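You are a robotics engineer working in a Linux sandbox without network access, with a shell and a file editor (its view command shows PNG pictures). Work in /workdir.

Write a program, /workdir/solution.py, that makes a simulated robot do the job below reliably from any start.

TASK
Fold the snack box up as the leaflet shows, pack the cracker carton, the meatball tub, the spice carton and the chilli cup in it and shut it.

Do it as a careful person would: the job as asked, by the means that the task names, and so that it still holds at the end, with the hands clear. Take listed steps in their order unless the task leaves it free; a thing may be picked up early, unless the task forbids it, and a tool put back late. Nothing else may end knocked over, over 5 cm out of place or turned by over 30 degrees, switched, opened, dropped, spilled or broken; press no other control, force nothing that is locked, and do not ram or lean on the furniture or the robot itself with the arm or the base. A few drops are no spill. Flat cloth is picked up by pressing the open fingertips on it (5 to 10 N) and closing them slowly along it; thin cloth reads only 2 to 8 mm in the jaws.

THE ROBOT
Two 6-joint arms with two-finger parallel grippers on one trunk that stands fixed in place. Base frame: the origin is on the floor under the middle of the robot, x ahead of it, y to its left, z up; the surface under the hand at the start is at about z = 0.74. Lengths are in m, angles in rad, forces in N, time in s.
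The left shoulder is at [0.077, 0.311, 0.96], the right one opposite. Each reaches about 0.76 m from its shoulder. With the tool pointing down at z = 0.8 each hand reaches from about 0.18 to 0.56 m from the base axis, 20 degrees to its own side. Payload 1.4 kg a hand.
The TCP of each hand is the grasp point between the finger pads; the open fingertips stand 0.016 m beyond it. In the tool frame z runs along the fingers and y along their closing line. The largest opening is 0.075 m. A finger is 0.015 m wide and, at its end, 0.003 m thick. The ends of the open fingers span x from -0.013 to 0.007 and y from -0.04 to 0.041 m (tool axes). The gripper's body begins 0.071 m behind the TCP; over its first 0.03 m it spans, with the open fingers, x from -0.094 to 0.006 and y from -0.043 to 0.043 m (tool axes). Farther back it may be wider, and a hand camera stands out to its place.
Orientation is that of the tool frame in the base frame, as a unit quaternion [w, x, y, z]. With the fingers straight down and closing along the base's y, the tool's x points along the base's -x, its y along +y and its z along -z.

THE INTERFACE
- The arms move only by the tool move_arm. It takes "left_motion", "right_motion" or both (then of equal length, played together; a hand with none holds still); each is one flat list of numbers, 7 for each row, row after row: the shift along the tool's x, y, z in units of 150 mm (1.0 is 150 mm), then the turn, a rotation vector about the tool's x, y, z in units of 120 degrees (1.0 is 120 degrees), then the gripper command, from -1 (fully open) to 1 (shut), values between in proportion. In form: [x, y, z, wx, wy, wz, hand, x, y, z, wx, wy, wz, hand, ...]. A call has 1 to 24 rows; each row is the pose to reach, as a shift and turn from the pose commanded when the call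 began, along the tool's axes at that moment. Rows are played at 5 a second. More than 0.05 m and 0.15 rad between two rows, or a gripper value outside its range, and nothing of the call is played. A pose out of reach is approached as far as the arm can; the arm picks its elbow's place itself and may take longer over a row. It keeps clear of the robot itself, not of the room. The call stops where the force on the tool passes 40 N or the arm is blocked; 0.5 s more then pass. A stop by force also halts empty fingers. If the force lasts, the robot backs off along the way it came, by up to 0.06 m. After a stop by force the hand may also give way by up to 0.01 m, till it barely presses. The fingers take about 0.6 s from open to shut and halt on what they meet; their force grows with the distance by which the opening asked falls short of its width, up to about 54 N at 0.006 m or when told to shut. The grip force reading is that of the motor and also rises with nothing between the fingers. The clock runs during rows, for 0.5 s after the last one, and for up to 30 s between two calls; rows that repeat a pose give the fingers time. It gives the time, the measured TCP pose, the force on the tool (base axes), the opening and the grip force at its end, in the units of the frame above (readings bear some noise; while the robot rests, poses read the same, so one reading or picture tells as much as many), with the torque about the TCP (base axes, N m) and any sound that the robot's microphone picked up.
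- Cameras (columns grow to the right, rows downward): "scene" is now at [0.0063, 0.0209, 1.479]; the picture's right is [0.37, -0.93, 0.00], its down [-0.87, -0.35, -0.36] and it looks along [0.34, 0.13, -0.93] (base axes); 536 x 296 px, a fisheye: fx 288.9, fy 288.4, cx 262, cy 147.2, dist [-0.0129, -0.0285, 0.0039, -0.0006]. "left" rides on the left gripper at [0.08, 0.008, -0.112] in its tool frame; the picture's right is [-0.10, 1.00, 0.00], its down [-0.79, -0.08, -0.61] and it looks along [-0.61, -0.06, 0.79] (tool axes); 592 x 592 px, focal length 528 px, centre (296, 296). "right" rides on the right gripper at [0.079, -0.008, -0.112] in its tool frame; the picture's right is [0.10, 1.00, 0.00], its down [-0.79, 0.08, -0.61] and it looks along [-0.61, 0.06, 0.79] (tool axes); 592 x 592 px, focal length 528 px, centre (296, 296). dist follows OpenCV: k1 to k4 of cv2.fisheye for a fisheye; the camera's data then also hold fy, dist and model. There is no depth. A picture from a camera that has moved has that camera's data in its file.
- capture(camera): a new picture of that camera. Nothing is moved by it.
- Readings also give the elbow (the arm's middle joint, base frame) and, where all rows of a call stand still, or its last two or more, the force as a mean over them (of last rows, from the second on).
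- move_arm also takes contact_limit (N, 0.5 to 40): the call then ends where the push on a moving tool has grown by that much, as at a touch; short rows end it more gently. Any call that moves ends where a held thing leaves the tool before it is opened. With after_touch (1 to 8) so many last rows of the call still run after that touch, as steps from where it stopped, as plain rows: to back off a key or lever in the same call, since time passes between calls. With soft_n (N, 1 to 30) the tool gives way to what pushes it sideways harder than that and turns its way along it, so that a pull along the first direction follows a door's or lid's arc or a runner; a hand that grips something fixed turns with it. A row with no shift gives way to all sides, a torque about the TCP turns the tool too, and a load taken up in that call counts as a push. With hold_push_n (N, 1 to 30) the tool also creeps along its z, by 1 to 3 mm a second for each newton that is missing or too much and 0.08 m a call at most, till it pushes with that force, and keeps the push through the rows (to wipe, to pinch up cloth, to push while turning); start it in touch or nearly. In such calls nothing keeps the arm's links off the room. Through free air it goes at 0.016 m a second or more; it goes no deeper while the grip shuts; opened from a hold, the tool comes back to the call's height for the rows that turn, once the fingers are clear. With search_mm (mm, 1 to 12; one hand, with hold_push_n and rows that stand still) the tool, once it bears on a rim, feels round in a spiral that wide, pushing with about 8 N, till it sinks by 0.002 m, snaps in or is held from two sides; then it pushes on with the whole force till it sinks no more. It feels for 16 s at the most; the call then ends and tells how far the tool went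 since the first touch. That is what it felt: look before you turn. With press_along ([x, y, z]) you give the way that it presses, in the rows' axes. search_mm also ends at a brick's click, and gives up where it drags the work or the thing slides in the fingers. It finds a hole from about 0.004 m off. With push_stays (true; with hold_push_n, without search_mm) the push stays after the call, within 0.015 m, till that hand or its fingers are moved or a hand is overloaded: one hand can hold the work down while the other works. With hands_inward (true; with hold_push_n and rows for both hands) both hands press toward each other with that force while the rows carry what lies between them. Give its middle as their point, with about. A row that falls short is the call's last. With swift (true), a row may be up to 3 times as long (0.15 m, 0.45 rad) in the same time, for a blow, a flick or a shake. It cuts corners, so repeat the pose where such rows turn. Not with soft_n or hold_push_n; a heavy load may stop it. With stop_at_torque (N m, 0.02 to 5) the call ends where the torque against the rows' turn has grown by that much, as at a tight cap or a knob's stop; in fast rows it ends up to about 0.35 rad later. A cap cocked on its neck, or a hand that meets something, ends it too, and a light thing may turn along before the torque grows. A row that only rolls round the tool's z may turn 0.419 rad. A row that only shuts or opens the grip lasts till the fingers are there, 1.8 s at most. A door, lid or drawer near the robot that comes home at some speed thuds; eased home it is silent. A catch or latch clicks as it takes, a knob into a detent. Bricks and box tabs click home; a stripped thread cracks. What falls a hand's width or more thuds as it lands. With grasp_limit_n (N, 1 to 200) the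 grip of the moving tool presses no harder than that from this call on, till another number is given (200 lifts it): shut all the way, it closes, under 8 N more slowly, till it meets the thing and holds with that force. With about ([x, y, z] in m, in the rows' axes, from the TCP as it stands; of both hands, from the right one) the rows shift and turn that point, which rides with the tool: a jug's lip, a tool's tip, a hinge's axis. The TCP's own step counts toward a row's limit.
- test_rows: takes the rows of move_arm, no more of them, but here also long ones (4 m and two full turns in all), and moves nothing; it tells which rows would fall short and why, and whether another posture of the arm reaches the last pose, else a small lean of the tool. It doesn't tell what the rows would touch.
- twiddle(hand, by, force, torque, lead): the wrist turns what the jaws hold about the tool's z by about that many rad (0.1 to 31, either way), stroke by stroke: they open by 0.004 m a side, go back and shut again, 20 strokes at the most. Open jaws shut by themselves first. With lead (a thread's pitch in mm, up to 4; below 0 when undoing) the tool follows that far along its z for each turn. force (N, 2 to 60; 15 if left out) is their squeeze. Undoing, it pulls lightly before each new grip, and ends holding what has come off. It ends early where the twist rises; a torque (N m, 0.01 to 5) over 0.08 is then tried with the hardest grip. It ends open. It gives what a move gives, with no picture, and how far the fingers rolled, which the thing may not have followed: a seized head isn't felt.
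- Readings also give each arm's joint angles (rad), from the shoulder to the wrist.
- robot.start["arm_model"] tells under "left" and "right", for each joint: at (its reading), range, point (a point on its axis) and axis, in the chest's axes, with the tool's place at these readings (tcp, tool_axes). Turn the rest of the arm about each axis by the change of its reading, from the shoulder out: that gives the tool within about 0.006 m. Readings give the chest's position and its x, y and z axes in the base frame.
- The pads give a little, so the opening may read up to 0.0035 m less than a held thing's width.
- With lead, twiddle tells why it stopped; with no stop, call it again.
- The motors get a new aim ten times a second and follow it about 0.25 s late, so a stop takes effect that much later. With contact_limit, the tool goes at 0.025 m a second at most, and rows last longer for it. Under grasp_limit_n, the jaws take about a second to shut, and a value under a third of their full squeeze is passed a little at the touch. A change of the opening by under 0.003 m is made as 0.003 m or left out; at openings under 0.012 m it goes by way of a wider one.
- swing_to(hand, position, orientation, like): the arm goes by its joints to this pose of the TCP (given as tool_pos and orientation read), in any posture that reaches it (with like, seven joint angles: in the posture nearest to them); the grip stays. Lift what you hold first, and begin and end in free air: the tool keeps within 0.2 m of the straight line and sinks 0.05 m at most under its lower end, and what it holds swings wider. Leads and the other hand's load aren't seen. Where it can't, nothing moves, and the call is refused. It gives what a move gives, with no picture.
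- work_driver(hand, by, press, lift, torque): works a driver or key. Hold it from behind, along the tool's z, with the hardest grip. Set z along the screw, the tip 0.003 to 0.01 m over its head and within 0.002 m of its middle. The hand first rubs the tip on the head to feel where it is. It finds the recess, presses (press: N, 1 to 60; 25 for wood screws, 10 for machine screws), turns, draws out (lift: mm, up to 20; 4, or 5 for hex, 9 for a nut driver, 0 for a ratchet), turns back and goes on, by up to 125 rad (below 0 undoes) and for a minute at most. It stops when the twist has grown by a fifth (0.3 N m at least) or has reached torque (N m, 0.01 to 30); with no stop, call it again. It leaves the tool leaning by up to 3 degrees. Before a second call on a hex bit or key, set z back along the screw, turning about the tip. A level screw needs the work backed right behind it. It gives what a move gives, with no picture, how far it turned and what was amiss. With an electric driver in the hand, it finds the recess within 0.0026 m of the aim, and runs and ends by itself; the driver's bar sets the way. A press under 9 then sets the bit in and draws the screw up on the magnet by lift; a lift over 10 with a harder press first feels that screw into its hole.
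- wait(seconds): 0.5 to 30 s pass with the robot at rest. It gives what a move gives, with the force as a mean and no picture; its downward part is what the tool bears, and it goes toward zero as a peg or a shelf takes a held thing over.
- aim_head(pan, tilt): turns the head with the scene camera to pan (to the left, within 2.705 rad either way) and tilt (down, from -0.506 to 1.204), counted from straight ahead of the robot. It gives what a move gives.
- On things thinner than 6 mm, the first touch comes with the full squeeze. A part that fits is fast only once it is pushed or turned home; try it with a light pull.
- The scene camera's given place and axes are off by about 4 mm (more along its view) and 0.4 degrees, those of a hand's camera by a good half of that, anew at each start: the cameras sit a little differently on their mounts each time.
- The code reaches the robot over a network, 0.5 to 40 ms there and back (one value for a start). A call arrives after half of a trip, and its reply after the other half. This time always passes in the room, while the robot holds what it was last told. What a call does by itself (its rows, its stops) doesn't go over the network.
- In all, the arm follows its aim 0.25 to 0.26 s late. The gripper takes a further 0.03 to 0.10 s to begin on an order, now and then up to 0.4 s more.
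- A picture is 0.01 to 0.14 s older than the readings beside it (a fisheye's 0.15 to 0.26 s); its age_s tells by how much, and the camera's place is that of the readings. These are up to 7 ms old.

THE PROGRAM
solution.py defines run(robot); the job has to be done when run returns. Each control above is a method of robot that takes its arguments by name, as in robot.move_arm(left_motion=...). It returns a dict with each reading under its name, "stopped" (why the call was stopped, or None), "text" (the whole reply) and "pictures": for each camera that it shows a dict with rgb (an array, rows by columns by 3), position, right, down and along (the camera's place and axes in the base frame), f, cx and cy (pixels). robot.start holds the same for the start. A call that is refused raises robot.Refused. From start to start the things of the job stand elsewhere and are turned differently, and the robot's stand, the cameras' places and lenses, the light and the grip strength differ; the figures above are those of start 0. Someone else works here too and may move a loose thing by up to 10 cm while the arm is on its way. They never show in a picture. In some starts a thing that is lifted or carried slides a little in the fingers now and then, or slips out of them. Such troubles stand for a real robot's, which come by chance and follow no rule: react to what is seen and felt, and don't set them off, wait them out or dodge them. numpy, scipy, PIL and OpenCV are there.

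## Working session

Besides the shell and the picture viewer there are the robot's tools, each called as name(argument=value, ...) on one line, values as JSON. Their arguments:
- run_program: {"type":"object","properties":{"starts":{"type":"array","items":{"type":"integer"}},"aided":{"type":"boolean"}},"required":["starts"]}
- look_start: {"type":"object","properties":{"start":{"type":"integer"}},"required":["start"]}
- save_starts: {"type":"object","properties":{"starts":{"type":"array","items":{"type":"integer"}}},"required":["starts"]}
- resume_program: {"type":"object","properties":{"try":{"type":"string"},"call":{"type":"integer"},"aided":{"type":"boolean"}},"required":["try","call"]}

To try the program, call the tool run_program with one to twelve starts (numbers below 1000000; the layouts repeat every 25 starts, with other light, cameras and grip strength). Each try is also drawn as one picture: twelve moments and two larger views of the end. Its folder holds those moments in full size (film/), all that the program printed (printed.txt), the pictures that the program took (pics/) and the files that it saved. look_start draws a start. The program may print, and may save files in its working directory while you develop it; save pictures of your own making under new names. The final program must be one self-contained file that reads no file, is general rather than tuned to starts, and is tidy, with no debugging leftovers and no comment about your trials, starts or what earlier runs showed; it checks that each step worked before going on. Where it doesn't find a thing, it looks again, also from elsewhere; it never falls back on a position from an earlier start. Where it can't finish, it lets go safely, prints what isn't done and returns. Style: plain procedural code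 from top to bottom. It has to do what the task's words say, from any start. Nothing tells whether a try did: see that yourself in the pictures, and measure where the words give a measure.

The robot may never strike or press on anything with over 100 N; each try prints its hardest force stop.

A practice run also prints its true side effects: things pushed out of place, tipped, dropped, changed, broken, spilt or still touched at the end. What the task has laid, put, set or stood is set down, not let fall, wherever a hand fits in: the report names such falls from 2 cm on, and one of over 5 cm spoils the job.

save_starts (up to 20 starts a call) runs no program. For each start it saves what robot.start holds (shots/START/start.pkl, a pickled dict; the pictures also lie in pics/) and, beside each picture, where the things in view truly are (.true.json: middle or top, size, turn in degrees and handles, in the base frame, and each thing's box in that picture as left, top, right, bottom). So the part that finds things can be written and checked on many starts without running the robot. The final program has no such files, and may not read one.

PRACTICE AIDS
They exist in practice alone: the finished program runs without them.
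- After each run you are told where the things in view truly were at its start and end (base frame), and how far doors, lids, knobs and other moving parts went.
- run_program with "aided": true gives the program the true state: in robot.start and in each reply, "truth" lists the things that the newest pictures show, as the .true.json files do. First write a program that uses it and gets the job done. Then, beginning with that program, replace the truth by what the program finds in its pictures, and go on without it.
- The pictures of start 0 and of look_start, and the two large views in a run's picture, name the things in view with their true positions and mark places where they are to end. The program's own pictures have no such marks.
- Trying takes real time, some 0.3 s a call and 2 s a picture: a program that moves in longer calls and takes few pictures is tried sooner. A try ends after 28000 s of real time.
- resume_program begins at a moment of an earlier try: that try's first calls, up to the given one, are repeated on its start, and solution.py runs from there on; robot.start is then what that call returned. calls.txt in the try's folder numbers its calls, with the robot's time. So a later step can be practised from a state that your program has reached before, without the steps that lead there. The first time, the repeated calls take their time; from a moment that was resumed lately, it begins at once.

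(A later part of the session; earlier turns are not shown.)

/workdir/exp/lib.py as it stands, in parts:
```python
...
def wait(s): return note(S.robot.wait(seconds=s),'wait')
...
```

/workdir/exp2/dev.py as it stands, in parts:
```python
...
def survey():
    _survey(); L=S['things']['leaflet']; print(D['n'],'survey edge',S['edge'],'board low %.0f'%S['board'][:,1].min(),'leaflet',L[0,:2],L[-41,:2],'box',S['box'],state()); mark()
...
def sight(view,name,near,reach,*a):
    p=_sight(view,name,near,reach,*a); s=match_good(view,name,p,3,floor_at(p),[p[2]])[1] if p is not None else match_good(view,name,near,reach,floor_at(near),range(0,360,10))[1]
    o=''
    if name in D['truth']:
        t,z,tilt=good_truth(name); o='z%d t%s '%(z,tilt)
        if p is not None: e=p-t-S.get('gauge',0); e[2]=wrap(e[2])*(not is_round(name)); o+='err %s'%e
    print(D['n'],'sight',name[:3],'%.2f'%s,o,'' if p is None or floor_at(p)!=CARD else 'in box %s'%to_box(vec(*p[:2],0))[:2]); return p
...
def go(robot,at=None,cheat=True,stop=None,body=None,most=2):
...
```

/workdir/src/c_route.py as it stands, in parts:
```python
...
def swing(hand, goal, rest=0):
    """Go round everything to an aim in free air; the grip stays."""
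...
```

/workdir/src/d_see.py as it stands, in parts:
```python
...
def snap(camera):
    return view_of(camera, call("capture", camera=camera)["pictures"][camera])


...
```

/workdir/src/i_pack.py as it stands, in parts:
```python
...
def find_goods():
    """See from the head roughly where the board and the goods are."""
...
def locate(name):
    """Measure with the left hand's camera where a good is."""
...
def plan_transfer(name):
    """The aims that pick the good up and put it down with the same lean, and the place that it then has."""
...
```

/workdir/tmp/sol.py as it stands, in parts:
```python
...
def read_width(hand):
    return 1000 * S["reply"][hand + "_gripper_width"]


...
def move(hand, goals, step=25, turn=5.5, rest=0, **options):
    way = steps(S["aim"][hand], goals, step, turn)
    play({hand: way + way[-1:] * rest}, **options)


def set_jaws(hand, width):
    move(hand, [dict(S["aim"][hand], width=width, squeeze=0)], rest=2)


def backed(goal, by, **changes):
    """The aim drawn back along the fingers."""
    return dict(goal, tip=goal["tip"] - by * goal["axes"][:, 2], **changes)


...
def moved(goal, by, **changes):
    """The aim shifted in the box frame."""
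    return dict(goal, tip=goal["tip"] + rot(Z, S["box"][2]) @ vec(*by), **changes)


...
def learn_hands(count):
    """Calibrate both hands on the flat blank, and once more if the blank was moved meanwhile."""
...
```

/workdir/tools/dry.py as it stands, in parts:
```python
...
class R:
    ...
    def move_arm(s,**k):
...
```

```bash
cd /workdir; for s in 60 62 55; do echo == $s; grep -v "cal \|survey\|sight" runs/117_start$s/log.txt | cut -c1-330; done
```

```text
== 60
off 66 63.7(8) 64.0(6) 64.3(6) 64.0(6) 64.0(6) 64.0(6) 64.3(6) 64.0(6) 64.0(6) 64.3(6) 64.3(5) 64.0(6) 64.3(6) 64.0(6) 64.3(6) 64.0(6) 64.3(6) 64.0(6) 64.0(6) 64.0(6) 
off 52 51.3(7) 51.0(6) 51.3(7) 51.3(6) 51.0(7) 50.8(7) 51.6(4) 51.3(4) 51.0(7) 50.8(9) 51.6(4) 50.8(7) 51.6(4) 51.3(4) 51.3(7) 50.8(8) 51.3(7) 51.0(6) 51.6(3) 51.3(5) 
off 66 64.3(6) 64.0(5) 64.0(6) 64.3(5) 64.3(6) 64.3(5) 64.0(6) 64.0(6) 64.0(6) 64.0(6) 64.3(5) 64.0(6) 64.3(5) 64.3(6) 64.3(6) 64.3(5) 64.0(6) 64.0(5) 64.0(6) 64.0(6) 
off 52 51.0(6) 51.0(6) 51.6(3) 51.3(5) 51.3(8) 50.8(8) 51.6(4) 51.0(8) 51.6(3) 51.0(7) 51.0(7) 51.0(7) 51.6(3) 51.3(4) 51.0(7) 51.0(7) 51.6(3) 51.3(4) 51.0(7) 50.8(9) 
END 306 t=551 real 594s  box 435 -170 y-5 z0 t0
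== 62
off 44 
  >> 47  heard: crack
36.4(30) 40.0(0) 41.2(0) 41.2(0) 40.3(0) 40.3(0) 41.2(0) 40.3(0) 40.3(0) 40.3(0) 40.3(0) 40.3(0) 40.3(0) 40.3(0) 40.3(0) 40.3(0) 40.3(0) 40.6(0) 38.9(0) 39.8(0) 
off 36 35.6(4) 35.6(5) 35.6(5) 35.3(8) 35.3(9) 35.8(4) 35.8(5) 35.3(7) 35.3(7) 35.3(7) 35.3(8) 35.3(7) 35.3(8) 35.3(8) 35.3(7) 35.6(8) 35.6(7) 35.3(8) 35.3(8) 35.3(8) 
off 44 39.2(0) 41.2(0) 40.0(0) 40.3(0) 40.3(0) 40.3(0) 40.3(0) 40.3(0) 40.3(0) 40.3(0) 40.3(0) 40.3(0) 40.3(0) 40.3(0) 38.6(0) 39.8(0) 39.8(0) 40.9(0) 39.8(0) 39.8(0) 
off 36 35.8(4) 35.6(5) 35.6(7) 35.3(7) 35.6(7) 35.3(10) 35.6(7) 35.3(8) 35.3(7) 35.3(7) 35.3(8) 35.3(7) 35.3(8) 35.6(7) 35.6(7) 35.6(8) 35.3(8) 35.3(7) 35.3(8) 35.3(8) 
END 312 t=555 real 574s  box 384 -107 y-3 z0 t0
== 55
off 44 42.3(8) 42.2(9) 42.5(7) 42.7(7) 42.3(8) 42.2(9) 42.3(8) 42.2(9) 42.2(10) 42.3(7) 42.2(8) 42.5(7) 42.7(7) 43.2(3) 42.2(10) 42.2(10) 42.2(10) 42.2(10) 42.2(9) 42.2(10) 
off 36 35.7(4) 35.5(6) 35.4(8) 35.4(7) 35.4(8) 35.4(8) 35.4(8) 35.4(8) 35.4(7) 35.4(8) 35.4(8) 35.4(8) 35.4(8) 35.4(8) 35.4(8) 35.4(8) 35.4(8) 35.4(8) 35.4(8) 35.2(7) 
off 44 42.8(5) 42.3(8) 42.5(7) 42.3(9) 42.5(7) 42.2(9) 42.3(7) 42.7(6) 43.2(4) 42.2(9) 42.7(7) 43.2(3) 42.2(10) 42.2(9) 42.2(10) 42.5(6) 42.3(9) 42.5(7) 42.3(9) 42.2(9) 
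off 36 35.5(4) 35.5(5) 35.4(5) 35.4(8) 35.4(7) 35.2(8) 35.4(7) 35.2(8) 35.7(4) 35.4(7) 35.4(8) 35.4(8) 35.5(7) 35.2(9) 35.9(4) 35.4(8) 35.4(7) 35.9(4) 35.9(6) 35.7(5) 
END 309 t=549 real 588s  box 527 -183 y-29 z0 t0
```

```bash
cd /workdir && sed -n 43,49p runs/117_start62/calls.txt; cat > solution.py <<'EOF'
def run(robot):
    def show(tag, r): print(tag, r['time_s'], r['left_gripper_width'], r['left_grasp_force'], [l for l in r['text'].split('\n') if 'heard' in l or 'stopped' in l])
    def grip(w, rows=1, **k): show('grip %g' % w, robot.move_arm(left_motion=[0, 0, 0, 0, 0, 0, 1 - 2 * w / 75] * rows, **k))
    show('start', robot.start)
    for w in (56, 52, 48, 45, 42):
        grip(w)
    for i in range(3): show('wait', robot.wait(seconds=0.5))
    grip(62, 3)
    grip(0)
    for i in range(3): show('wait', robot.wait(seconds=0.5))
EOF
```

```text
43 108.4 s move_arm
44 108.4 s capture
45 111.2 s move_arm
46 112.2 s move_arm
47 115.3 s move_arm
48 116.7 s move_arm
49 117.6 s move_arm
```

resume_program(try="117_start62", call=46)

```text
start 62: the program ran to its end; ended at 128 s after 13 calls; force stops 0; side effects: snack crackers broken; snack crackers is still touched; picture: runs/118_start62/film.png
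truly, at the start (base frame, m): snack box middle [0.384, -0.107, 0.741], turned 177.0 degrees; cracker carton middle [0.383, 0.253, 0.761], turned 102.0 degrees; snack box inside top [0.384, -0.109, 0.743], turned 177.0 degrees; meatball tub middle [0.596, 0.238, 0.762], turned 102.0 degrees; spice carton middle [0.469, 0.211, 0.76], turned 102.0 degrees; chilli cup middle [0.517, 0.298, 0.761], turned 102.0 degrees; snack box right side middle [0.268, -0.101, 0.741], turned to 0.0 degrees (shut 90.0, open 0.0); snack box front wall middle [0.39, -0.001, 0.741], turned to -0.0 degrees (shut 90.0, open 0.0); snack box right front ear middle [0.274, 0.006, 0.741], turned to -0.0 degrees (shut 90.0, open 0.0); snack box wall top middle [0.392, 0.027, 0.741], turned to -0.0 degrees (shut 90.0, open 0.0); snack box back wall middle [0.379, -0.213, 0.741], turned to -0.0 degrees (shut 90.0, open 0.0); snack box right back ear middle [0.263, -0.207, 0.741], turned to 0.0 degrees (shut 90.0, open 0.0); snack box inner wall middle [0.393, 0.054, 0.741], turned to 0.0 degrees (shut 90.0, open 0.0); snack box left side middle [0.5, -0.113, 0.741], turned to 0.0 degrees (shut 90.0, open 0.0); goods board middle [0.491, 0.251, 0.746], turned 102.0 degrees; snack box left front ear middle [0.506, -0.006, 0.741], turned to -0.0 degrees (shut 90.0, open 0.0)
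truly, at the end (base frame, m): snack box middle [0.384, -0.107, 0.741], turned 177.0 degrees; cracker carton middle [0.386, 0.253, 0.761], turned 101.0 degrees; snack box inside top [0.384, -0.109, 0.743], turned 177.0 degrees; meatball tub middle [0.596, 0.238, 0.762], turned 102.0 degrees; spice carton middle [0.469, 0.211, 0.76], turned 102.0 degrees; chilli cup middle [0.517, 0.298, 0.761], turned 102.0 degrees; goods board middle [0.491, 0.251, 0.746], turned 102.0 degrees; snack box inner wall middle [0.393, 0.054, 0.741], turned to 0.0 degrees (shut 90.0, open 0.0); snack box wall top middle [0.392, 0.027, 0.741], turned to -0.0 degrees (shut 90.0, open 0.0); snack box front wall middle [0.39, -0.001, 0.741], turned to -0.0 degrees (shut 90.0, open 0.0); snack box right front ear middle [0.274, 0.006, 0.741], turned to -0.0 degrees (shut 90.0, open 0.0); snack box left front ear middle [0.506, -0.006, 0.741], turned to -0.0 degrees (shut 90.0, open 0.0); snack box lid flap middle [0.368, -0.411, 0.741], turned to 0.0 degrees (shut 90.0, open 0.0); snack box right side middle [0.268, -0.101, 0.741], turned to 0.0 degrees (shut 90.0, open 0.0); snack box right lid wing middle [0.267, -0.312, 0.741], turned to 0.0 degrees (shut 90.0, open 0.0); snack box left side middle [0.5, -0.113, 0.741], turned to 0.0 degrees (shut 90.0, open 0.0)
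truly, parts that move: snack box right side turns from 90 (shut) to 0 (open) degrees: 0 at the start, 0 to 0 on the way, 0 at the end; snack box front wall turns from 90 (shut) to 0 (open) degrees: -0 at the start, -0 to -0 on the way, -0 at the end; snack box right front ear turns from 90 (shut) to 0 (open) degrees: -0 at the start, -0 to -0 on the way, -0 at the end; snack box wall top turns from 90 (shut) to 0 (open) degrees: -0 at the start, -0 to -0 on the way, -0 at the end; snack box back wall turns from 90 (shut) to 0 (open) degrees: -0 at the start, -0 to -0 on the way, -0 at the end; snack box right back ear turns from 90 (shut) to 0 (open) degrees: 0 at the start, 0 to 0 on the way, 0 at the end; snack box inner wall turns from 90 (shut) to 0 (open) degrees: 0 at the start, 0 to 0 on the way, 0 at the end; snack box left side turns from 90 (shut) to 0 (open) degrees: 0 at the start, 0 to 0 on the way, 0 at the end
start 112.2 0.0619 0.1 []
grip 56 113.0 0.0563 0.1 []
grip 52 113.9 0.0524 0.0 []
grip 48 114.9 0.0484 0.0 []
grip 45 116.1 0.0445 0.0 []
grip 42 117.8 0.0423 0.0 ['heard: crack', 'stopped in row 1 (left hand): the held thing left the tool; the commanded pose is now the measured one']
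wait 118.8 0.0423 0.1 []
wait 119.8 0.0423 0.0 []
wait 120.8 0.0423 0.0 []
grip 62 122.2 0.0624 0.1 []
grip 0 124.7 0.0364 6.5 []
wait 125.8 0.0364 6.2 []
wait 126.8 0.0364 5.8 []
wait 127.8 0.0364 5.7 []
```

```bash
cd /workdir && cat > tmp/head.py <<'EOF'
def run(robot):
    def show(tag, r): print(tag, r['time_s'], r['left_gripper_width'], r['left_grasp_force'], r['left_wrist_force'], [l[:40] for l in r['text'].split('\n') if 'heard' in l or 'stopped' in l])
    def grip(w, rows=1, **k): show('grip %g' % w, robot.move_arm(left_motion=[0, 0, 0, 0, 0, 0, 1 - 2 * w / 75] * rows, **k))
    def wait(n=1):
        for i in range(n): show('wait', robot.wait(seconds=0.5))
EOF
(cat tmp/head.py; cat <<'EOF'
    robot.capture(camera='left')
    grip(0, 1, grasp_limit_n=7.5)
    robot.capture(camera='left')
    wait(3)
EOF
) > solution.py
```

```text
(no output)
```

resume_program(try="117_start62", call=46)

```text
start 62: the program ran to its end; ended at 118 s after 6 calls; force stops 0; side effects: snack crackers is still touched; picture: runs/119_start62/film.png
truly, at the start (base frame, m): snack box middle [0.384, -0.107, 0.741], turned 177.0 degrees; cracker carton middle [0.383, 0.253, 0.761], turned 102.0 degrees; snack box inside top [0.384, -0.109, 0.743], turned 177.0 degrees; meatball tub middle [0.596, 0.238, 0.762], turned 102.0 degrees; spice carton middle [0.469, 0.211, 0.76], turned 102.0 degrees; chilli cup middle [0.517, 0.298, 0.761], turned 102.0 degrees; snack box right side middle [0.268, -0.101, 0.741], turned to 0.0 degrees (shut 90.0, open 0.0); snack box front wall middle [0.39, -0.001, 0.741], turned to -0.0 degrees (shut 90.0, open 0.0); snack box right front ear middle [0.274, 0.006, 0.741], turned to -0.0 degrees (shut 90.0,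 open 0.0); snack box wall top middle [0.392, 0.027, 0.741], turned to -0.0 degrees (shut 90.0, open 0.0); snack box back wall middle [0.379, -0.213, 0.741], turned to -0.0 degrees (shut 90.0, open 0.0); snack box right back ear middle [0.263, -0.207, 0.741], turned to 0.0 degrees (shut 90.0, open 0.0); snack box inner wall middle [0.393, 0.054, 0.741], turned to 0.0 degrees (shut 90.0, open 0.0); snack box left side middle [0.5, -0.113, 0.741], turned to 0.0 degrees (shut 90.0, open 0.0); goods board middle [0.491, 0.251, 0.746], turned 102.0 degrees; snack box left front ear middle [0.506, -0.006, 0.741], turned to -0.0 degrees (shut 90.0, open 0.0)
truly, at the end (base frame, m): snack box middle [0.384, -0.107, 0.741], turned 177.0 degrees; cracker carton middle [0.385, 0.253, 0.761], turned 102.0 degrees; snack box inside top [0.384, -0.109, 0.743], turned 177.0 degrees; meatball tub middle [0.596, 0.238, 0.762], turned 102.0 degrees; spice carton middle [0.469, 0.211, 0.76], turned 102.0 degrees; chilli cup middle [0.517, 0.298, 0.761], turned 102.0 degrees; goods board middle [0.491, 0.251, 0.746], turned 102.0 degrees; snack box inner wall middle [0.393, 0.054, 0.741], turned to 0.0 degrees (shut 90.0, open 0.0); snack box wall top middle [0.392, 0.027, 0.741], turned to -0.0 degrees (shut 90.0, open 0.0); snack box front wall middle [0.39, -0.001, 0.741], turned to -0.0 degrees (shut 90.0, open 0.0); snack box right front ear middle [0.274, 0.006, 0.741], turned to -0.0 degrees (shut 90.0, open 0.0); snack box left front ear middle [0.506, -0.006, 0.741], turned to -0.0 degrees (shut 90.0, open 0.0); snack box lid flap middle [0.368, -0.411, 0.741], turned to 0.0 degrees (shut 90.0, open 0.0); snack box right side middle [0.268, -0.101, 0.741], turned to 0.0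 degrees (shut 90.0, open 0.0); snack box right lid wing middle [0.267, -0.312, 0.741], turned to 0.0 degrees (shut 90.0, open 0.0); snack box left side middle [0.5, -0.113, 0.741], turned to 0.0 degrees (shut 90.0, open 0.0)
truly, parts that move: snack box right side turns from 90 (shut) to 0 (open) degrees: 0 at the start, 0 to 0 on the way, 0 at the end; snack box front wall turns from 90 (shut) to 0 (open) degrees: -0 at the start, -0 to -0 on the way, -0 at the end; snack box right front ear turns from 90 (shut) to 0 (open) degrees: -0 at the start, -0 to -0 on the way, -0 at the end; snack box wall top turns from 90 (shut) to 0 (open) degrees: -0 at the start, -0 to -0 on the way, -0 at the end; snack box back wall turns from 90 (shut) to 0 (open) degrees: -0 at the start, -0 to -0 on the way, -0 at the end; snack box right back ear turns from 90 (shut) to 0 (open) degrees: 0 at the start, 0 to 0 on the way, 0 at the end; snack box inner wall turns from 90 (shut) to 0 (open) degrees: 0 at the start, 0 to 0 on the way, 0 at the end; snack box left side turns from 90 (shut) to 0 (open) degrees: 0 at the start, 0 to 0 on the way, 0 at the end
grip 0 114.3 0.0423 9.1 [-1.2, -0.4, 1.1] []
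wait 115.4 0.0423 9.4 [-1.6, 0.0, 0.3] []
wait 116.5 0.0423 9.8 [-1.1, -1.1, 1.4] []
wait 117.5 0.0423 10.0 [-1.8, -0.6, 0.7] []
```

```bash
cd /workdir && (cat tmp/head.py; cat <<'EOF'
    grip(75, 2)
    grip(62, 2)
    grip(0, 1, grasp_limit_n=5)
    wait(3)
EOF
) > solution.py
```

```text
(no output)
```

resume_program(try="117_start62", call=46)

```text
start 62: the program ran to its end; ended at 120 s after 6 calls; force stops 0; side effects: snack crackers is still touched; picture: runs/120_start62/film.png
truly, at the start (base frame, m): snack box middle [0.384, -0.107, 0.741], turned 177.0 degrees; cracker carton middle [0.383, 0.253, 0.761], turned 102.0 degrees; snack box inside top [0.384, -0.109, 0.743], turned 177.0 degrees; meatball tub middle [0.596, 0.238, 0.762], turned 102.0 degrees; spice carton middle [0.469, 0.211, 0.76], turned 102.0 degrees; chilli cup middle [0.517, 0.298, 0.761], turned 102.0 degrees; snack box right side middle [0.268, -0.101, 0.741], turned to 0.0 degrees (shut 90.0, open 0.0); snack box front wall middle [0.39, -0.001, 0.741], turned to -0.0 degrees (shut 90.0, open 0.0); snack box right front ear middle [0.274, 0.006, 0.741], turned to -0.0 degrees (shut 90.0, open 0.0); snack box wall top middle [0.392, 0.027, 0.741], turned to -0.0 degrees (shut 90.0, open 0.0); snack box back wall middle [0.379, -0.213, 0.741], turned to -0.0 degrees (shut 90.0, open 0.0); snack box right back ear middle [0.263, -0.207, 0.741], turned to 0.0 degrees (shut 90.0, open 0.0); snack box inner wall middle [0.393, 0.054, 0.741], turned to 0.0 degrees (shut 90.0, open 0.0); snack box left side middle [0.5, -0.113, 0.741], turned to 0.0 degrees (shut 90.0, open 0.0); goods board middle [0.491, 0.251, 0.746], turned 102.0 degrees; snack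 box left front ear middle [0.506, -0.006, 0.741], turned to -0.0 degrees (shut 90.0, open 0.0)
truly, at the end (base frame, m): snack box middle [0.384, -0.107, 0.741], turned 177.0 degrees; cracker carton middle [0.386, 0.254, 0.761], turned 101.0 degrees; snack box inside top [0.384, -0.109, 0.743], turned 177.0 degrees; meatball tub middle [0.596, 0.238, 0.762], turned 102.0 degrees; spice carton middle [0.469, 0.211, 0.76], turned 102.0 degrees; chilli cup middle [0.517, 0.298, 0.761], turned 102.0 degrees; goods board middle [0.491, 0.251, 0.746], turned 102.0 degrees; snack box inner wall middle [0.393, 0.054, 0.741], turned to 0.0 degrees (shut 90.0, open 0.0); snack box wall top middle [0.392, 0.027, 0.741], turned to -0.0 degrees (shut 90.0, open 0.0); snack box front wall middle [0.39, -0.001, 0.741], turned to -0.0 degrees (shut 90.0, open 0.0); snack box right front ear middle [0.274, 0.006, 0.741], turned to -0.0 degrees (shut 90.0, open 0.0); snack box left front ear middle [0.506, -0.006, 0.741], turned to -0.0 degrees (shut 90.0, open 0.0); snack box lid flap middle [0.368, -0.411, 0.741], turned to 0.0 degrees (shut 90.0, open 0.0); snack box right side middle [0.268, -0.101, 0.741], turned to 0.0 degrees (shut 90.0, open 0.0); snack box right lid wing middle [0.267, -0.312, 0.741], turned to 0.0 degrees (shut 90.0, open 0.0); snack box left side middle [0.5, -0.113, 0.741], turned to 0.0 degrees (shut 90.0, open 0.0)
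truly, parts that move: snack box right side turns from 90 (shut) to 0 (open) degrees: 0 at the start, 0 to 0 on the way, 0 at the end; snack box front wall turns from 90 (shut) to 0 (open) degrees: -0 at the start, -0 to -0 on the way, -0 at the end; snack box right front ear turns from 90 (shut) to 0 (open) degrees: -0 at the start, -0 to -0 on the way, -0 at the end; snack box wall top turns from 90 (shut) to 0 (open) degrees: -0 at the start, -0 to -0 on the way, -0 at the end; snack box back wall turns from 90 (shut) to 0 (open) degrees: -0 at the start, -0 to -0 on the way, -0 at the end; snack box right back ear turns from 90 (shut) to 0 (open) degrees: 0 at the start, 0 to 0 on the way, 0 at the end; snack box inner wall turns from 90 (shut) to 0 (open) degrees: 0 at the start, 0 to 0 on the way, 0 at the end; snack box left side turns from 90 (shut) to 0 (open) degrees: 0 at the start, 0 to 0 on the way, 0 at the end
grip 75 113.3 0.075 0.1 [-2.2, -0.1, 1.3] []
grip 62 114.8 0.063 0.0 [-1.6, -0.5, 1.2] []
grip 0 117.0 0.0426 8.7 [-0.4, -0.2, 0.9] []
wait 118.0 0.0426 8.5 [0.5, 0.5, 1.7] []
wait 119.0 0.0426 8.5 [0.4, 0.8, 0.3] []
wait 120.0 0.0426 8.3 [-0.5, 0.5, 1.4] []
```

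```bash
cd /workdir && cat > exp2/grip.py <<'EOF'
import dev
from dev import *
PRE=False
def body():
    g=dev
    g.survey(); g.learn_hands(6); g.find_goods()
    for block in range(5):
        name='cracker carton'
        g.locate(name)
        pick, put, packed = plan_transfer(name)
        span, place, closing = pick["width"], S["goods"][name], pick["axes"][:, 1]
        wide=min(OPEN, span + 18)
        if PRE: move("left",[dict(S["aim"]["left"],width=20,squeeze=0)],rest=4,grasp_limit_n=4)
        set_jaws("left", wide)
        swing("left", moved(backed(pick, 50), 12 * Z, width=wide), rest=3)
        seen = g.sight(snap("left"), name, place, 20, 0.4)
        if seen is None: continue
        pick["tip"] += closing * (closing[:2] @ (seen - place)[:2])
        move("left", [moved(pick, z * Z, width=wide) for z in (30, 0)], step=10, rest=1)
        print('span',span,end=' ')
        for i in range(2):
            t=S['reply']['time_s']
            move("left", [dict(pick,squeeze=span)], rest=9, grasp_limit_n=4)
            print('%.1f(%.0f) %.1fs'%(read_width("left"),S['reply']['left_grasp_force'],S['reply']['time_s']-t),end=' ')
            move("left", [dict(pick,width=wide,squeeze=0)], rest=3)
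        print()
        move("left", [moved(pick, 70 * Z, width=wide)], step=14, grasp_limit_n=200)
def run(robot): dev.go(robot,body=body,cheat=False)
EOF
printf "import sys; sys.path.insert(0,'/workdir/exp2')\nfrom grip import run\n" > solution.py
```

```text
(no output)
```

run_program(starts=[62,55,1013,1014,1016,1017], aided=true)

```text
start 62: the program ran to its end; ended at 250 s after 116 calls; force stops 0; side effects: snack crackers broken; picture: runs/121_start62/film.png
truly, at the start (base frame, m): snack box middle [0.384, -0.107, 0.741], turned 177.0 degrees; cracker carton middle [0.383, 0.253, 0.761], turned 102.0 degrees; snack box inside top [0.384, -0.109, 0.743], turned 177.0 degrees; meatball tub middle [0.596, 0.238, 0.762], turned 102.0 degrees; spice carton middle [0.469, 0.211, 0.76], turned 102.0 degrees; chilli cup middle [0.517, 0.298, 0.761], turned 102.0 degrees; snack box right side middle [0.268, -0.101, 0.741], turned to 0.0 degrees (shut 90.0, open 0.0); snack box front wall middle [0.39, -0.001, 0.741], turned to -0.0 degrees (shut 90.0, open 0.0); snack box right front ear middle [0.274, 0.006, 0.741], turned to -0.0 degrees (shut 90.0, open 0.0); snack box wall top middle [0.392, 0.027, 0.741], turned to -0.0 degrees (shut 90.0, open 0.0); snack box back wall middle [0.379, -0.213, 0.741], turned to -0.0 degrees (shut 90.0, open 0.0); snack box right back ear middle [0.263, -0.207, 0.741], turned to 0.0 degrees (shut 90.0, open 0.0); snack box inner wall middle [0.393, 0.054, 0.741], turned to 0.0 degrees (shut 90.0, open 0.0); snack box left side middle [0.5, -0.113, 0.741], turned to 0.0 degrees (shut 90.0, open 0.0); goods board middle [0.491, 0.251, 0.746], turned 102.0 degrees; snack box left front ear middle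 [0.506, -0.006, 0.741], turned to -0.0 degrees (shut 90.0, open 0.0)
truly, at the end (base frame, m): snack box middle [0.384, -0.107, 0.741], turned 177.0 degrees; cracker carton middle [0.412, 0.202, 0.761], turned 101.0 degrees; snack box inside top [0.384, -0.109, 0.743], turned 177.0 degrees; meatball tub middle [0.596, 0.238, 0.762], turned 102.0 degrees; spice carton middle [0.469, 0.211, 0.76], turned 102.0 degrees; goods board middle [0.491, 0.251, 0.746], turned 102.0 degrees; snack box inner wall middle [0.393, 0.054, 0.741], turned to 0.0 degrees (shut 90.0, open 0.0); snack box wall top middle [0.392, 0.027, 0.741], turned to -0.0 degrees (shut 90.0, open 0.0); snack box front wall middle [0.39, -0.001, 0.741], turned to -0.0 degrees (shut 90.0, open 0.0); snack box left front ear middle [0.506, -0.006, 0.741], turned to -0.0 degrees (shut 90.0, open 0.0); snack box right front ear middle [0.274, 0.006, 0.741], turned to -0.0 degrees (shut 90.0, open 0.0); snack box left side middle [0.5, -0.113, 0.741], turned to 0.0 degrees (shut 90.0, open 0.0); snack box right side middle [0.268, -0.101, 0.741], turned to 0.0 degrees (shut 90.0, open 0.0); snack box lid flap middle [0.368, -0.411, 0.741], turned to 0.0 degrees (shut 90.0, open 0.0); snack box right lid wing middle [0.267, -0.312, 0.741], turned to 0.0 degrees (shut 90.0, open 0.0); snack box leaflet middle [0.649, -0.136, 0.873], turned -82.0 degrees
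truly, parts that move: snack box right side turns from 90 (shut) to 0 (open) degrees: 0 at the start, 0 to 0 on the way, 0 at the end; snack box front wall turns from 90 (shut) to 0 (open) degrees: -0 at the start, -0 to -0 on the way, -0 at the end; snack box right front ear turns from 90 (shut) to 0 (open) degrees: -0 at the start, -0 to -0 on the way, -0 at the end; snack box wall top turns from 90 (shut) to 0 (open) degrees: -0 at the start, -0 to -0 on the way, -0 at the end; snack box back wall turns from 90 (shut) to 0 (open) degrees: -0 at the start, -0 to -0 on the way, -0 at the end; snack box right back ear turns from 90 (shut) to 0 (open) degrees: 0 at the start, 0 to 0 on the way, 0 at the end; snack box inner wall turns from 90 (shut) to 0 (open) degrees: 0 at the start, 0 to 0 on the way, 0 at the end; snack box left side turns from 90 (shut) to 0 (open) degrees: 0 at the start, 0 to 0 on the way, 0 at the end

start 55: the program ran to its end; ended at 223 s after 101 calls; force stops 0; side effects: snack crackers broken; picture: runs/121_start55/film.png
truly, at the start (base frame, m): snack box middle [0.527, -0.183, 0.741], turned 151.0 degrees; cracker carton middle [0.509, 0.14, 0.761], turned 173.0 degrees; meatball tub middle [0.593, 0.336, 0.762], turned 173.0 degrees; spice carton middle [0.578, 0.207, 0.76], turned 173.0 degrees; chilli cup middle [0.511, 0.281, 0.761], turned 173.0 degrees; snack box right side middle [0.426, -0.127, 0.741], turned to 0.0 degrees (shut 90.0, open 0.0); snack box right back ear middle [0.375, -0.219, 0.741], turned to 0.0 degrees (shut 90.0, open 0.0); snack box right front ear middle [0.478, -0.033, 0.741], turned to -0.0 degrees (shut 90.0, open 0.0); goods board middle [0.547, 0.241, 0.746], turned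 173.0 degrees; snack box right lid wing middle [0.333, -0.316, 0.741], turned to 0.0 degrees (shut 90.0, open 0.0); snack box back wall middle [0.476, -0.276, 0.741], turned to -0.0 degrees (shut 90.0, open 0.0); snack box front wall middle [0.579, -0.09, 0.741], turned to -0.0 degrees (shut 90.0, open 0.0); snack box wall top middle [0.592, -0.065, 0.741], turned to -0.0 degrees (shut 90.0, open 0.0); snack box lid middle [0.427, -0.364, 0.741], turned to 0.0 degrees (shut 90.0, open 0.0); snack box inner wall middle [0.606, -0.041, 0.741], turned to 0.0 degrees (shut 90.0, open 0.0)
truly, at the end (base frame, m): snack box middle [0.527, -0.183, 0.741], turned 151.0 degrees; cracker carton middle [0.562, 0.134, 0.761], turned 171.0 degrees; snack box inside top [0.527, -0.184, 0.743], turned 151.0 degrees; meatball tub middle [0.593, 0.336, 0.762], turned 173.0 degrees; spice carton middle [0.578, 0.207, 0.76], turned 173.0 degrees; chilli cup middle [0.511, 0.281, 0.761], turned 173.0 degrees; goods board middle [0.547, 0.241, 0.746], turned 173.0 degrees; snack box inner wall middle [0.606, -0.041, 0.741], turned to 0.0 degrees (shut 90.0, open 0.0); snack box right front ear middle [0.478, -0.033, 0.741], turned to -0.0 degrees (shut 90.0, open 0.0); snack box wall top middle [0.592, -0.065, 0.741], turned to -0.0 degrees (shut 90.0, open 0.0); snack box front wall middle [0.579, -0.09, 0.741], turned to -0.0 degrees (shut 90.0, open 0.0); snack box right side middle [0.426, -0.127, 0.741], turned to 0.0 degrees (shut 90.0, open 0.0); snack box left front ear middle [0.681, -0.145, 0.741], turned to -0.0 degrees (shut 90.0, open 0.0); snack box lid flap middle [0.38, -0.449, 0.741], turned to 0.0 degrees (shut 90.0, open 0.0); snack box left side middle [0.629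, -0.239, 0.741], turned to 0.0 degrees (shut 90.0, open 0.0); snack box right lid wing middle [0.333, -0.316, 0.741], turned to 0.0 degrees (shut 90.0, open 0.0)
truly, parts that move: snack box right side turns from 90 (shut) to 0 (open) degrees: 0 at the start, 0 to 0 on the way, 0 at the end; snack box right back ear turns from 90 (shut) to 0 (open) degrees: 0 at the start, 0 to 0 on the way, 0 at the end; snack box right front ear turns from 90 (shut) to 0 (open) degrees: -0 at the start, -0 to -0 on the way, -0 at the end; snack box right lid wing turns from 90 (shut) to 0 (open) degrees: 0 at the start, 0 to 0 on the way, 0 at the end; snack box back wall turns from 90 (shut) to 0 (open) degrees: -0 at the start, -0 to -0 on the way, -0 at the end; snack box front wall turns from 90 (shut) to 0 (open) degrees: -0 at the start, -0 to -0 on the way, -0 at the end; snack box wall top turns from 90 (shut) to 0 (open) degrees: -0 at the start, -0 to -0 on the way, -0 at the end; snack box lid turns from 90 (shut) to 0 (open) degrees: 0 at the start, 0 to 0 on the way, 0 at the end

start 1013: the program ran to its end; ended at 198 s after 93 calls; force stops 0; side effects: none; picture: runs/121_start1013/film.png
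truly, at the start (base frame, m): snack box middle [0.393, -0.144, 0.741], turned -154.0 degrees; cracker carton middle [0.358, 0.18, 0.761], turned 125.0 degrees; meatball tub middle [0.56, 0.249, 0.762], turned 125.0 degrees; spice carton middle [0.454, 0.174, 0.76], turned 125.0 degrees; chilli cup middle [0.464, 0.273, 0.761], turned 125.0 degrees; snack box wall top middle [0.333, -0.024, 0.741], turned to -0.0 degrees (shut 90.0, open 0.0); snack box inner wall middle [0.321, 0.001, 0.741], turned to 0.0 degrees (shut 90.0, open 0.0); snack box right front ear middle [0.241, -0.099, 0.741], turned to -0.0 degrees (shut 90.0, open 0.0); snack box front wall middle [0.346, -0.049, 0.741], turned to -0.0 degrees (shut 90.0, open 0.0); snack box right side middle [0.288, -0.195, 0.741], turned to 0.0 degrees (shut 90.0, open 0.0); snack box left front ear middle [0.449, 0.004, 0.741], turned to -0.0 degrees (shut 90.0, open 0.0); snack box left side middle [0.497, -0.093, 0.741], turned to 0.0 degrees (shut 90.0, open 0.0); snack box right back ear middle [0.335, -0.29, 0.741], turned to 0.0 degrees (shut 90.0, open 0.0); snack box back wall middle [0.439, -0.239, 0.741], turned to -0.0 degrees (shut 90.0, open 0.0); snack box left back ear middle [0.543, -0.188, 0.741], turned to 0.0 degrees (shut 90.0, open 0.0); goods board middle [0.458, 0.22, 0.746], turned 125.0 degrees
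truly, at the end (base frame, m): snack box middle [0.393, -0.144, 0.741], turned -154.0 degrees; cracker carton middle [0.402, 0.174, 0.761], turned 125.0 degrees; snack box inside top [0.393, -0.145, 0.743], turned -154.0 degrees; meatball tub middle [0.56, 0.249, 0.762], turned 125.0 degrees; spice carton middle [0.466, 0.167, 0.76], turned 126.0 degrees; chilli cup middle [0.464, 0.273, 0.761], turned 125.0 degrees; goods board middle [0.458, 0.22, 0.746], turned 125.0 degrees; snack box left front ear middle [0.449, 0.004, 0.741], turned to -0.0 degrees (shut 90.0, open 0.0); snack box inner wall middle [0.321, 0.001, 0.741], turned to 0.0 degrees (shut 90.0, open 0.0); snack box wall top middle [0.333, -0.024, 0.741], turned to -0.0 degrees (shut 90.0, open 0.0); snack box front wall middle [0.346, -0.049, 0.741], turned to -0.0 degrees (shut 90.0, open 0.0); snack box left side middle [0.497, -0.093, 0.741], turned to 0.0 degrees (shut 90.0, open 0.0); snack box right front ear middle [0.241, -0.099, 0.741], turned to -0.0 degrees (shut 90.0, open 0.0); snack box right lid wing middle [0.39, -0.379, 0.741], turned to 0.0 degrees (shut 90.0, open 0.0); snack box right side middle [0.288, -0.195, 0.741], turned to 0.0 degrees (shut 90.0, open 0.0); snack box left back ear middle [0.543, -0.188, 0.741], turned to 0.0 degrees (shut 90.0, open 0.0)
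truly, parts that move: snack box wall top turns from 90 (shut) to 0 (open) degrees: -0 at the start, -0 to -0 on the way, -0 at the end; snack box inner wall turns from 90 (shut) to 0 (open) degrees: 0 at the start, 0 to 0 on the way, 0 at the end; snack box right front ear turns from 90 (shut) to 0 (open) degrees: -0 at the start, -0 to -0 on the way, -0 at the end; snack box front wall turns from 90 (shut) to 0 (open) degrees: -0 at the start, -0 to -0 on the way, -0 at the end; snack box right side turns from 90 (shut) to 0 (open) degrees: 0 at the start, 0 to 0 on the way, 0 at the end; snack box left front ear turns from 90 (shut) to 0 (open) degrees: -0 at the start, -0 to -0 on the way, -0 at the end; snack box left side turns from 90 (shut) to 0 (open) degrees: 0 at the start, 0 to 0 on the way, 0 at the end; snack box right back ear turns from 90 (shut) to 0 (open) degrees: 0 at the start, 0 to 0 on the way, 0 at the end

start 1014: the program ran to its end; ended at 215 s after 97 calls; force stops 0; side effects: none; picture: runs/121_start1014/film.png
truly, at the start (base frame, m): snack box middle [0.461, -0.065, 0.742], turned -166.0 degrees; cracker carton middle [0.386, 0.268, 0.761], turned 76.0 degrees; snack box inside top [0.461, -0.066, 0.743], turned -166.0 degrees; meatball tub middle [0.57, 0.159, 0.763], turned 76.0 degrees; spice carton middle [0.444, 0.191, 0.761], turned 76.0 degrees; chilli cup middle [0.526, 0.247, 0.761], turned 76.0 degrees; snack box right side middle [0.348, -0.092, 0.742], turned to -0.0 degrees (shut 90.0, open 0.0); snack box right front ear middle [0.322, 0.012, 0.742], turned to -0.0 degrees (shut 90.0, open 0.0); snack box right back ear middle [0.373, -0.195, 0.742], turned to 0.0 degrees (shut 90.0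, open 0.0); goods board middle [0.482, 0.217, 0.746], turned 76.0 degrees; snack box inner wall middle [0.422, 0.092, 0.742], turned to -0.0 degrees (shut 90.0, open 0.0); snack box front wall middle [0.435, 0.039, 0.742], turned to -0.0 degrees (shut 90.0, open 0.0); snack box wall top middle [0.429, 0.066, 0.742], turned to -0.0 degrees (shut 90.0, open 0.0); snack box back wall middle [0.486, -0.168, 0.742], turned to 0.0 degrees (shut 90.0, open 0.0); snack box right lid wing middle [0.408, -0.294, 0.742], turned to -0.0 degrees (shut 90.0, open 0.0); snack box left front ear middle [0.548, 0.067, 0.742], turned to 0.0 degrees (shut 90.0, open 0.0)
truly, at the end (base frame, m): snack box middle [0.461, -0.065, 0.742], turned -166.0 degrees; cracker carton middle [0.367, 0.223, 0.762], turned 75.0 degrees; snack box inside top [0.461, -0.066, 0.743], turned -166.0 degrees; meatball tub middle [0.57, 0.159, 0.763], turned 76.0 degrees; spice carton middle [0.444, 0.191, 0.761], turned 76.0 degrees; chilli cup middle [0.526, 0.247, 0.761], turned 76.0 degrees; goods board middle [0.482, 0.217, 0.746], turned 76.0 degrees; snack box inner wall middle [0.422, 0.092, 0.742], turned to -0.0 degrees (shut 90.0, open 0.0); snack box wall top middle [0.429, 0.066, 0.742], turned to -0.0 degrees (shut 90.0, open 0.0); snack box front wall middle [0.435, 0.039, 0.742], turned to 0.0 degrees (shut 90.0, open 0.0); snack box right front ear middle [0.322, 0.012, 0.742], turned to -0.0 degrees (shut 90.0, open 0.0); snack box left front ear middle [0.548, 0.067, 0.742], turned to 0.0 degrees (shut 90.0, open 0.0); snack box right side middle [0.348, -0.092, 0.742], turned to -0.0 degrees (shut 90.0, open 0.0); snack box left side middle [0.573, -0.037, 0.742], turned to 0.0 degrees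 (shut 90.0, open 0.0); snack box back wall middle [0.486, -0.168, 0.742], turned to 0.0 degrees (shut 90.0, open 0.0); snack box right back ear middle [0.373, -0.195, 0.742], turned to -0.0 degrees (shut 90.0, open 0.0)
truly, parts that move: snack box right side turns from 90 (shut) to 0 (open) degrees: -0 at the start, -0 to -0 on the way, -0 at the end; snack box right front ear turns from 90 (shut) to 0 (open) degrees: -0 at the start, -0 to -0 on the way, -0 at the end; snack box right back ear turns from 90 (shut) to 0 (open) degrees: 0 at the start, 0 to 0 on the way, -0 at the end; snack box inner wall turns from 90 (shut) to 0 (open) degrees: -0 at the start, -0 to -0 on the way, -0 at the end; snack box front wall turns from 90 (shut) to 0 (open) degrees: -0 at the start, -0 to -0 on the way, 0 at the end; snack box wall top turns from 90 (shut) to 0 (open) degrees: -0 at the start, -0 to -0 on the way, -0 at the end; snack box back wall turns from 90 (shut) to 0 (open) degrees: 0 at the start, 0 to 0 on the way, 0 at the end; snack box right lid wing turns from 90 (shut) to 0 (open) degrees: -0 at the start, -0 to -0 on the way, -0 at the end

start 1016: the program ran to its end; ended at 209 s after 99 calls; force stops 0; side effects: none; picture: runs/121_start1016/film.png
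truly, at the start (base frame, m): snack box middle [0.37, -0.137, 0.741], turned 173.0 degrees; cracker carton middle [0.556, 0.17, 0.761], turned -83.0 degrees; snack box inside top [0.369, -0.139, 0.743], turned 173.0 degrees; meatball tub middle [0.346, 0.206, 0.762], turned -83.0 degrees; spice carton middle [0.475, 0.221, 0.76], turned -83.0 degrees; chilli cup middle [0.419, 0.139, 0.761], turned -83.0 degrees; snack box front wall middle [0.382, -0.032, 0.741], turned to -0.0 degrees (shut 90.0, open 0.0); snack box right side middle [0.254, -0.124, 0.741], turned to -0.0 degrees (shut 90.0, open 0.0); snack box right front ear middle [0.267, -0.017, 0.741], turned to -0.0 degrees (shut 90.0, open 0.0); snack box wall top middle [0.385, -0.004, 0.741], turned to -0.0 degrees (shut 90.0, open 0.0); snack box inner wall middle [0.388, 0.023, 0.741], turned to -0.0 degrees (shut 90.0, open 0.0); snack box back wall middle [0.357, -0.243, 0.741], turned to -0.0 degrees (shut 90.0, open 0.0); snack box right back ear middle [0.242, -0.229, 0.741], turned to 0.0 degrees (shut 90.0, open 0.0); snack box left side middle [0.485, -0.151, 0.741], turned to 0.0 degrees (shut 90.0, open 0.0); snack box left front ear middle [0.497, -0.044, 0.741], turned to -0.0 degrees (shut 90.0, open 0.0); snack box left back ear middle [0.473, -0.256, 0.741], turned to 0.0 degrees (shut 90.0, open 0.0)
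truly, at the end (base frame, m): snack box middle [0.37, -0.137, 0.741], turned 173.0 degrees; cracker carton middle [0.559, 0.169, 0.761], turned -83.0 degrees; snack box inside top [0.369, -0.139, 0.743], turned 173.0 degrees; meatball tub middle [0.346, 0.206, 0.762], turned -83.0 degrees; spice carton middle [0.475, 0.221, 0.76], turned -83.0 degrees; chilli cup middle [0.419, 0.139, 0.761], turned -83.0 degrees; goods board middle [0.449, 0.182, 0.746], turned -83.0 degrees; snack box left front ear middle [0.497, -0.044, 0.741], turned to -0.0 degrees (shut 90.0, open 0.0); snack box inner wall middle [0.388, 0.023, 0.741], turned to -0.0 degrees (shut 90.0, open 0.0); snack box wall top middle [0.385, -0.004, 0.741], turned to -0.0 degrees (shut 90.0, open 0.0); snack box front wall middle [0.382, -0.032, 0.741], turned to -0.0 degrees (shut 90.0, open 0.0); snack box lid flap middle [0.335, -0.439, 0.741], turned to 0.0 degrees (shut 90.0, open 0.0); snack box left side middle [0.485, -0.151, 0.741], turned to 0.0 degrees (shut 90.0, open 0.0); snack box right front ear middle [0.267, -0.017, 0.741], turned to -0.0 degrees (shut 90.0, open 0.0); snack box right lid wing middle [0.24, -0.334, 0.741], turned to 0.0 degrees (shut 90.0, open 0.0); snack box lid middle [0.346, -0.343, 0.741], turned to -0.0 degrees (shut 90.0, open 0.0)
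truly, parts that move: snack box front wall turns from 90 (shut) to 0 (open) degrees: -0 at the start, -0 to -0 on the way, -0 at the end; snack box right side turns from 90 (shut) to 0 (open) degrees: -0 at the start, -0 to -0 on the way, -0 at the end; snack box right front ear turns from 90 (shut) to 0 (open) degrees: -0 at the start, -0 to -0 on the way, -0 at the end; snack box wall top turns from 90 (shut) to 0 (open) degrees: -0 at the start, -0 to -0 on the way, -0 at the end; snack box inner wall turns from 90 (shut) to 0 (open) degrees: -0 at the start, -0 to -0 on the way, -0 at the end; snack box back wall turns from 90 (shut) to 0 (open) degrees: -0 at the start, -0 to -0 on the way, -0 at the end; snack box right back ear turns from 90 (shut) to 0 (open) degrees: 0 at the start, 0 to 0 on the way, 0 at the end; snack box left side turns from 90 (shut) to 0 (open) degrees: 0 at the start, 0 to 0 on the way, 0 at the end

start 1017: the program ran to its end; ended at 230 s after 100 calls; force stops 0; side effects: snack crackers broken; picture: runs/121_start1017/film.png
truly, at the start (base frame, m): snack box middle [0.393, -0.135, 0.741], turned 160.0 degrees; cracker carton middle [0.394, 0.13, 0.761], turned 150.0 degrees; snack box inside top [0.392, -0.137, 0.743], turned 160.0 degrees; meatball tub middle [0.547, 0.278, 0.762], turned 150.0 degrees; spice carton middle [0.483, 0.165, 0.76], turned 150.0 degrees; chilli cup middle [0.45, 0.259, 0.761], turned 150.0 degrees; snack box right side middle [0.284, -0.095, 0.741], turned to -0.0 degrees (shut 90.0, open 0.0); snack box right front ear middle [0.321, 0.006, 0.741], turned to -0.0 degrees (shut 90.0, open 0.0); snack box right back ear middle [0.248, -0.194, 0.741], turned to 0.0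 degrees (shut 90.0, open 0.0); snack box front wall middle [0.429, -0.035, 0.741], turned to -0.0 degrees (shut 90.0, open 0.0); snack box wall top middle [0.439, -0.009, 0.741], turned to -0.0 degrees (shut 90.0, open 0.0); snack box back wall middle [0.356, -0.235, 0.741], turned to -0.0 degrees (shut 90.0, open 0.0); snack box inner wall middle [0.448, 0.017, 0.741], turned to -0.0 degrees (shut 90.0, open 0.0); snack box right lid wing middle [0.221, -0.296, 0.741], turned to 0.0 degrees (shut 90.0, open 0.0); snack box left side middle [0.502, -0.175, 0.741], turned to 0.0 degrees (shut 90.0, open 0.0); snack box left front ear middle [0.539, -0.074, 0.741], turned to -0.0 degrees (shut 90.0, open 0.0)
truly, at the end (base frame, m): snack box middle [0.393, -0.135, 0.741], turned 160.0 degrees; cracker carton middle [0.393, 0.124, 0.761], turned 149.0 degrees; snack box inside top [0.392, -0.137, 0.743], turned 160.0 degrees; spice carton middle [0.483, 0.165, 0.76], turned 150.0 degrees; goods board middle [0.467, 0.209, 0.746], turned 150.0 degrees; snack box inner wall middle [0.448, 0.017, 0.741], turned to -0.0 degrees (shut 90.0, open 0.0); snack box right front ear middle [0.321, 0.006, 0.741], turned to -0.0 degrees (shut 90.0, open 0.0); snack box wall top middle [0.439, -0.009, 0.741], turned to -0.0 degrees (shut 90.0, open 0.0); snack box front wall middle [0.429, -0.035, 0.741], turned to -0.0 degrees (shut 90.0, open 0.0); snack box right side middle [0.284, -0.095, 0.741], turned to -0.0 degrees (shut 90.0, open 0.0); snack box left front ear middle [0.539, -0.074, 0.741], turned to -0.0 degrees (shut 90.0, open 0.0); snack box lid flap middle [0.288, -0.42, 0.741], turned to 0.0 degrees (shut 90.0, open 0.0); snack box left side middle [0.502, -0.175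, 0.741], turned to 0.0 degrees (shut 90.0, open 0.0); snack box right back ear middle [0.248, -0.194, 0.741], turned to 0.0 degrees (shut 90.0, open 0.0); snack box back wall middle [0.356, -0.235, 0.741], turned to -0.0 degrees (shut 90.0, open 0.0); snack box lid middle [0.321, -0.33, 0.741], turned to -0.0 degrees (shut 90.0, open 0.0)
truly, parts that move: snack box right side turns from 90 (shut) to 0 (open) degrees: -0 at the start, -0 to -0 on the way, -0 at the end; snack box right front ear turns from 90 (shut) to 0 (open) degrees: -0 at the start, -0 to -0 on the way, -0 at the end; snack box right back ear turns from 90 (shut) to 0 (open) degrees: 0 at the start, 0 to 0 on the way, 0 at the end; snack box front wall turns from 90 (shut) to 0 (open) degrees: -0 at the start, -0 to -0 on the way, -0 at the end; snack box wall top turns from 90 (shut) to 0 (open) degrees: -0 at the start, -0 to -0 on the way, -0 at the end; snack box back wall turns from 90 (shut) to 0 (open) degrees: -0 at the start, -0 to -0 on the way, -0 at the end; snack box inner wall turns from 90 (shut) to 0 (open) degrees: -0 at the start, -0 to -0 on the way, -0 at the end; snack box right lid wing turns from 90 (shut) to 0 (open) degrees: 0 at the start, 0 to 0 on the way, 0 at the end
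```

```bash
cd /workdir; for d in runs/121_*; do echo == $d; grep -v "cal \|survey\|sight\|END" $d/log.txt | tr '\n' ' ' | cut -c1-430; echo; done
```

```text
== runs/121_start1013
span 66 64.4(7) 2.5s 64.4(6) 2.6s  span 44 42.9(7) 2.5s 43.6(3) 2.5s  span 44 43.6(2) 2.5s 42.2(6) 3.1s  span 44 42.2(7) 2.5s 41.9(5) 3.0s  

== runs/121_start1014
span 44 41.7(7) 2.5s 41.5(8) 2.5s  span 44 42.7(7) 2.6s 43.3(4) 2.6s  span 44 40.7(7) 3.2s 40.8(6) 2.6s  span 44 40.8(6) 2.6s 41.3(2) 2.5s  span 44 40.7(7) 3.1s 40.8(6) 2.5s  

== runs/121_start1016
span 44 43.5(2) 2.5s 42.6(6) 2.6s  span 44 43.1(2) 2.6s 42.3(8) 3.8s  span 44 42.2(6) 2.6s 42.3(6) 2.6s  span 44 42.0(7) 3.1s 42.1(5) 2.6s  span 44 41.9(6) 3.1s 41.9(6) 2.6s  

== runs/121_start1017
span 44 42.5(7) 2.6s 40.3(6) 3.1s  span 44 40.8(4) 3.9s 40.5(4) 2.5s  span 44 40.3(7) 3.0s 40.0(6) 3.0s  span 44 40.5(3) 2.6s    >> 86  heard: crack 39.5(7) 3.1s  span 44 39.5(6) 3.9s 39.0(6) 3.1s  

== runs/121_start55
span 44 25.0(0) 2.6s 28.1(0) 2.7s  span 44 42.3(8) 2.5s    >> 59  heard: crack 39.4(6) 3.1s  span 44 39.4(8) 2.5s 38.2(2) 2.8s  span 44 38.2(4) 2.5s 37.2(6) 3.1s  span 44 36.4(8) 3.5s 36.6(7) 2.6s  

== runs/121_start62
span 44 43.4(2) 2.6s 42.6(7) 2.6s  span 44 43.4(3) 2.6s    >> 60  heard: crack 38.9(1) 3.1s  span 44 39.2(7) 2.6s 39.2(5) 2.6s  span 44 39.2(7) 2.5s 37.5(5) 3.1s  span 44 38.4(3) 4.1s 38.1(4) 2.5s  
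```

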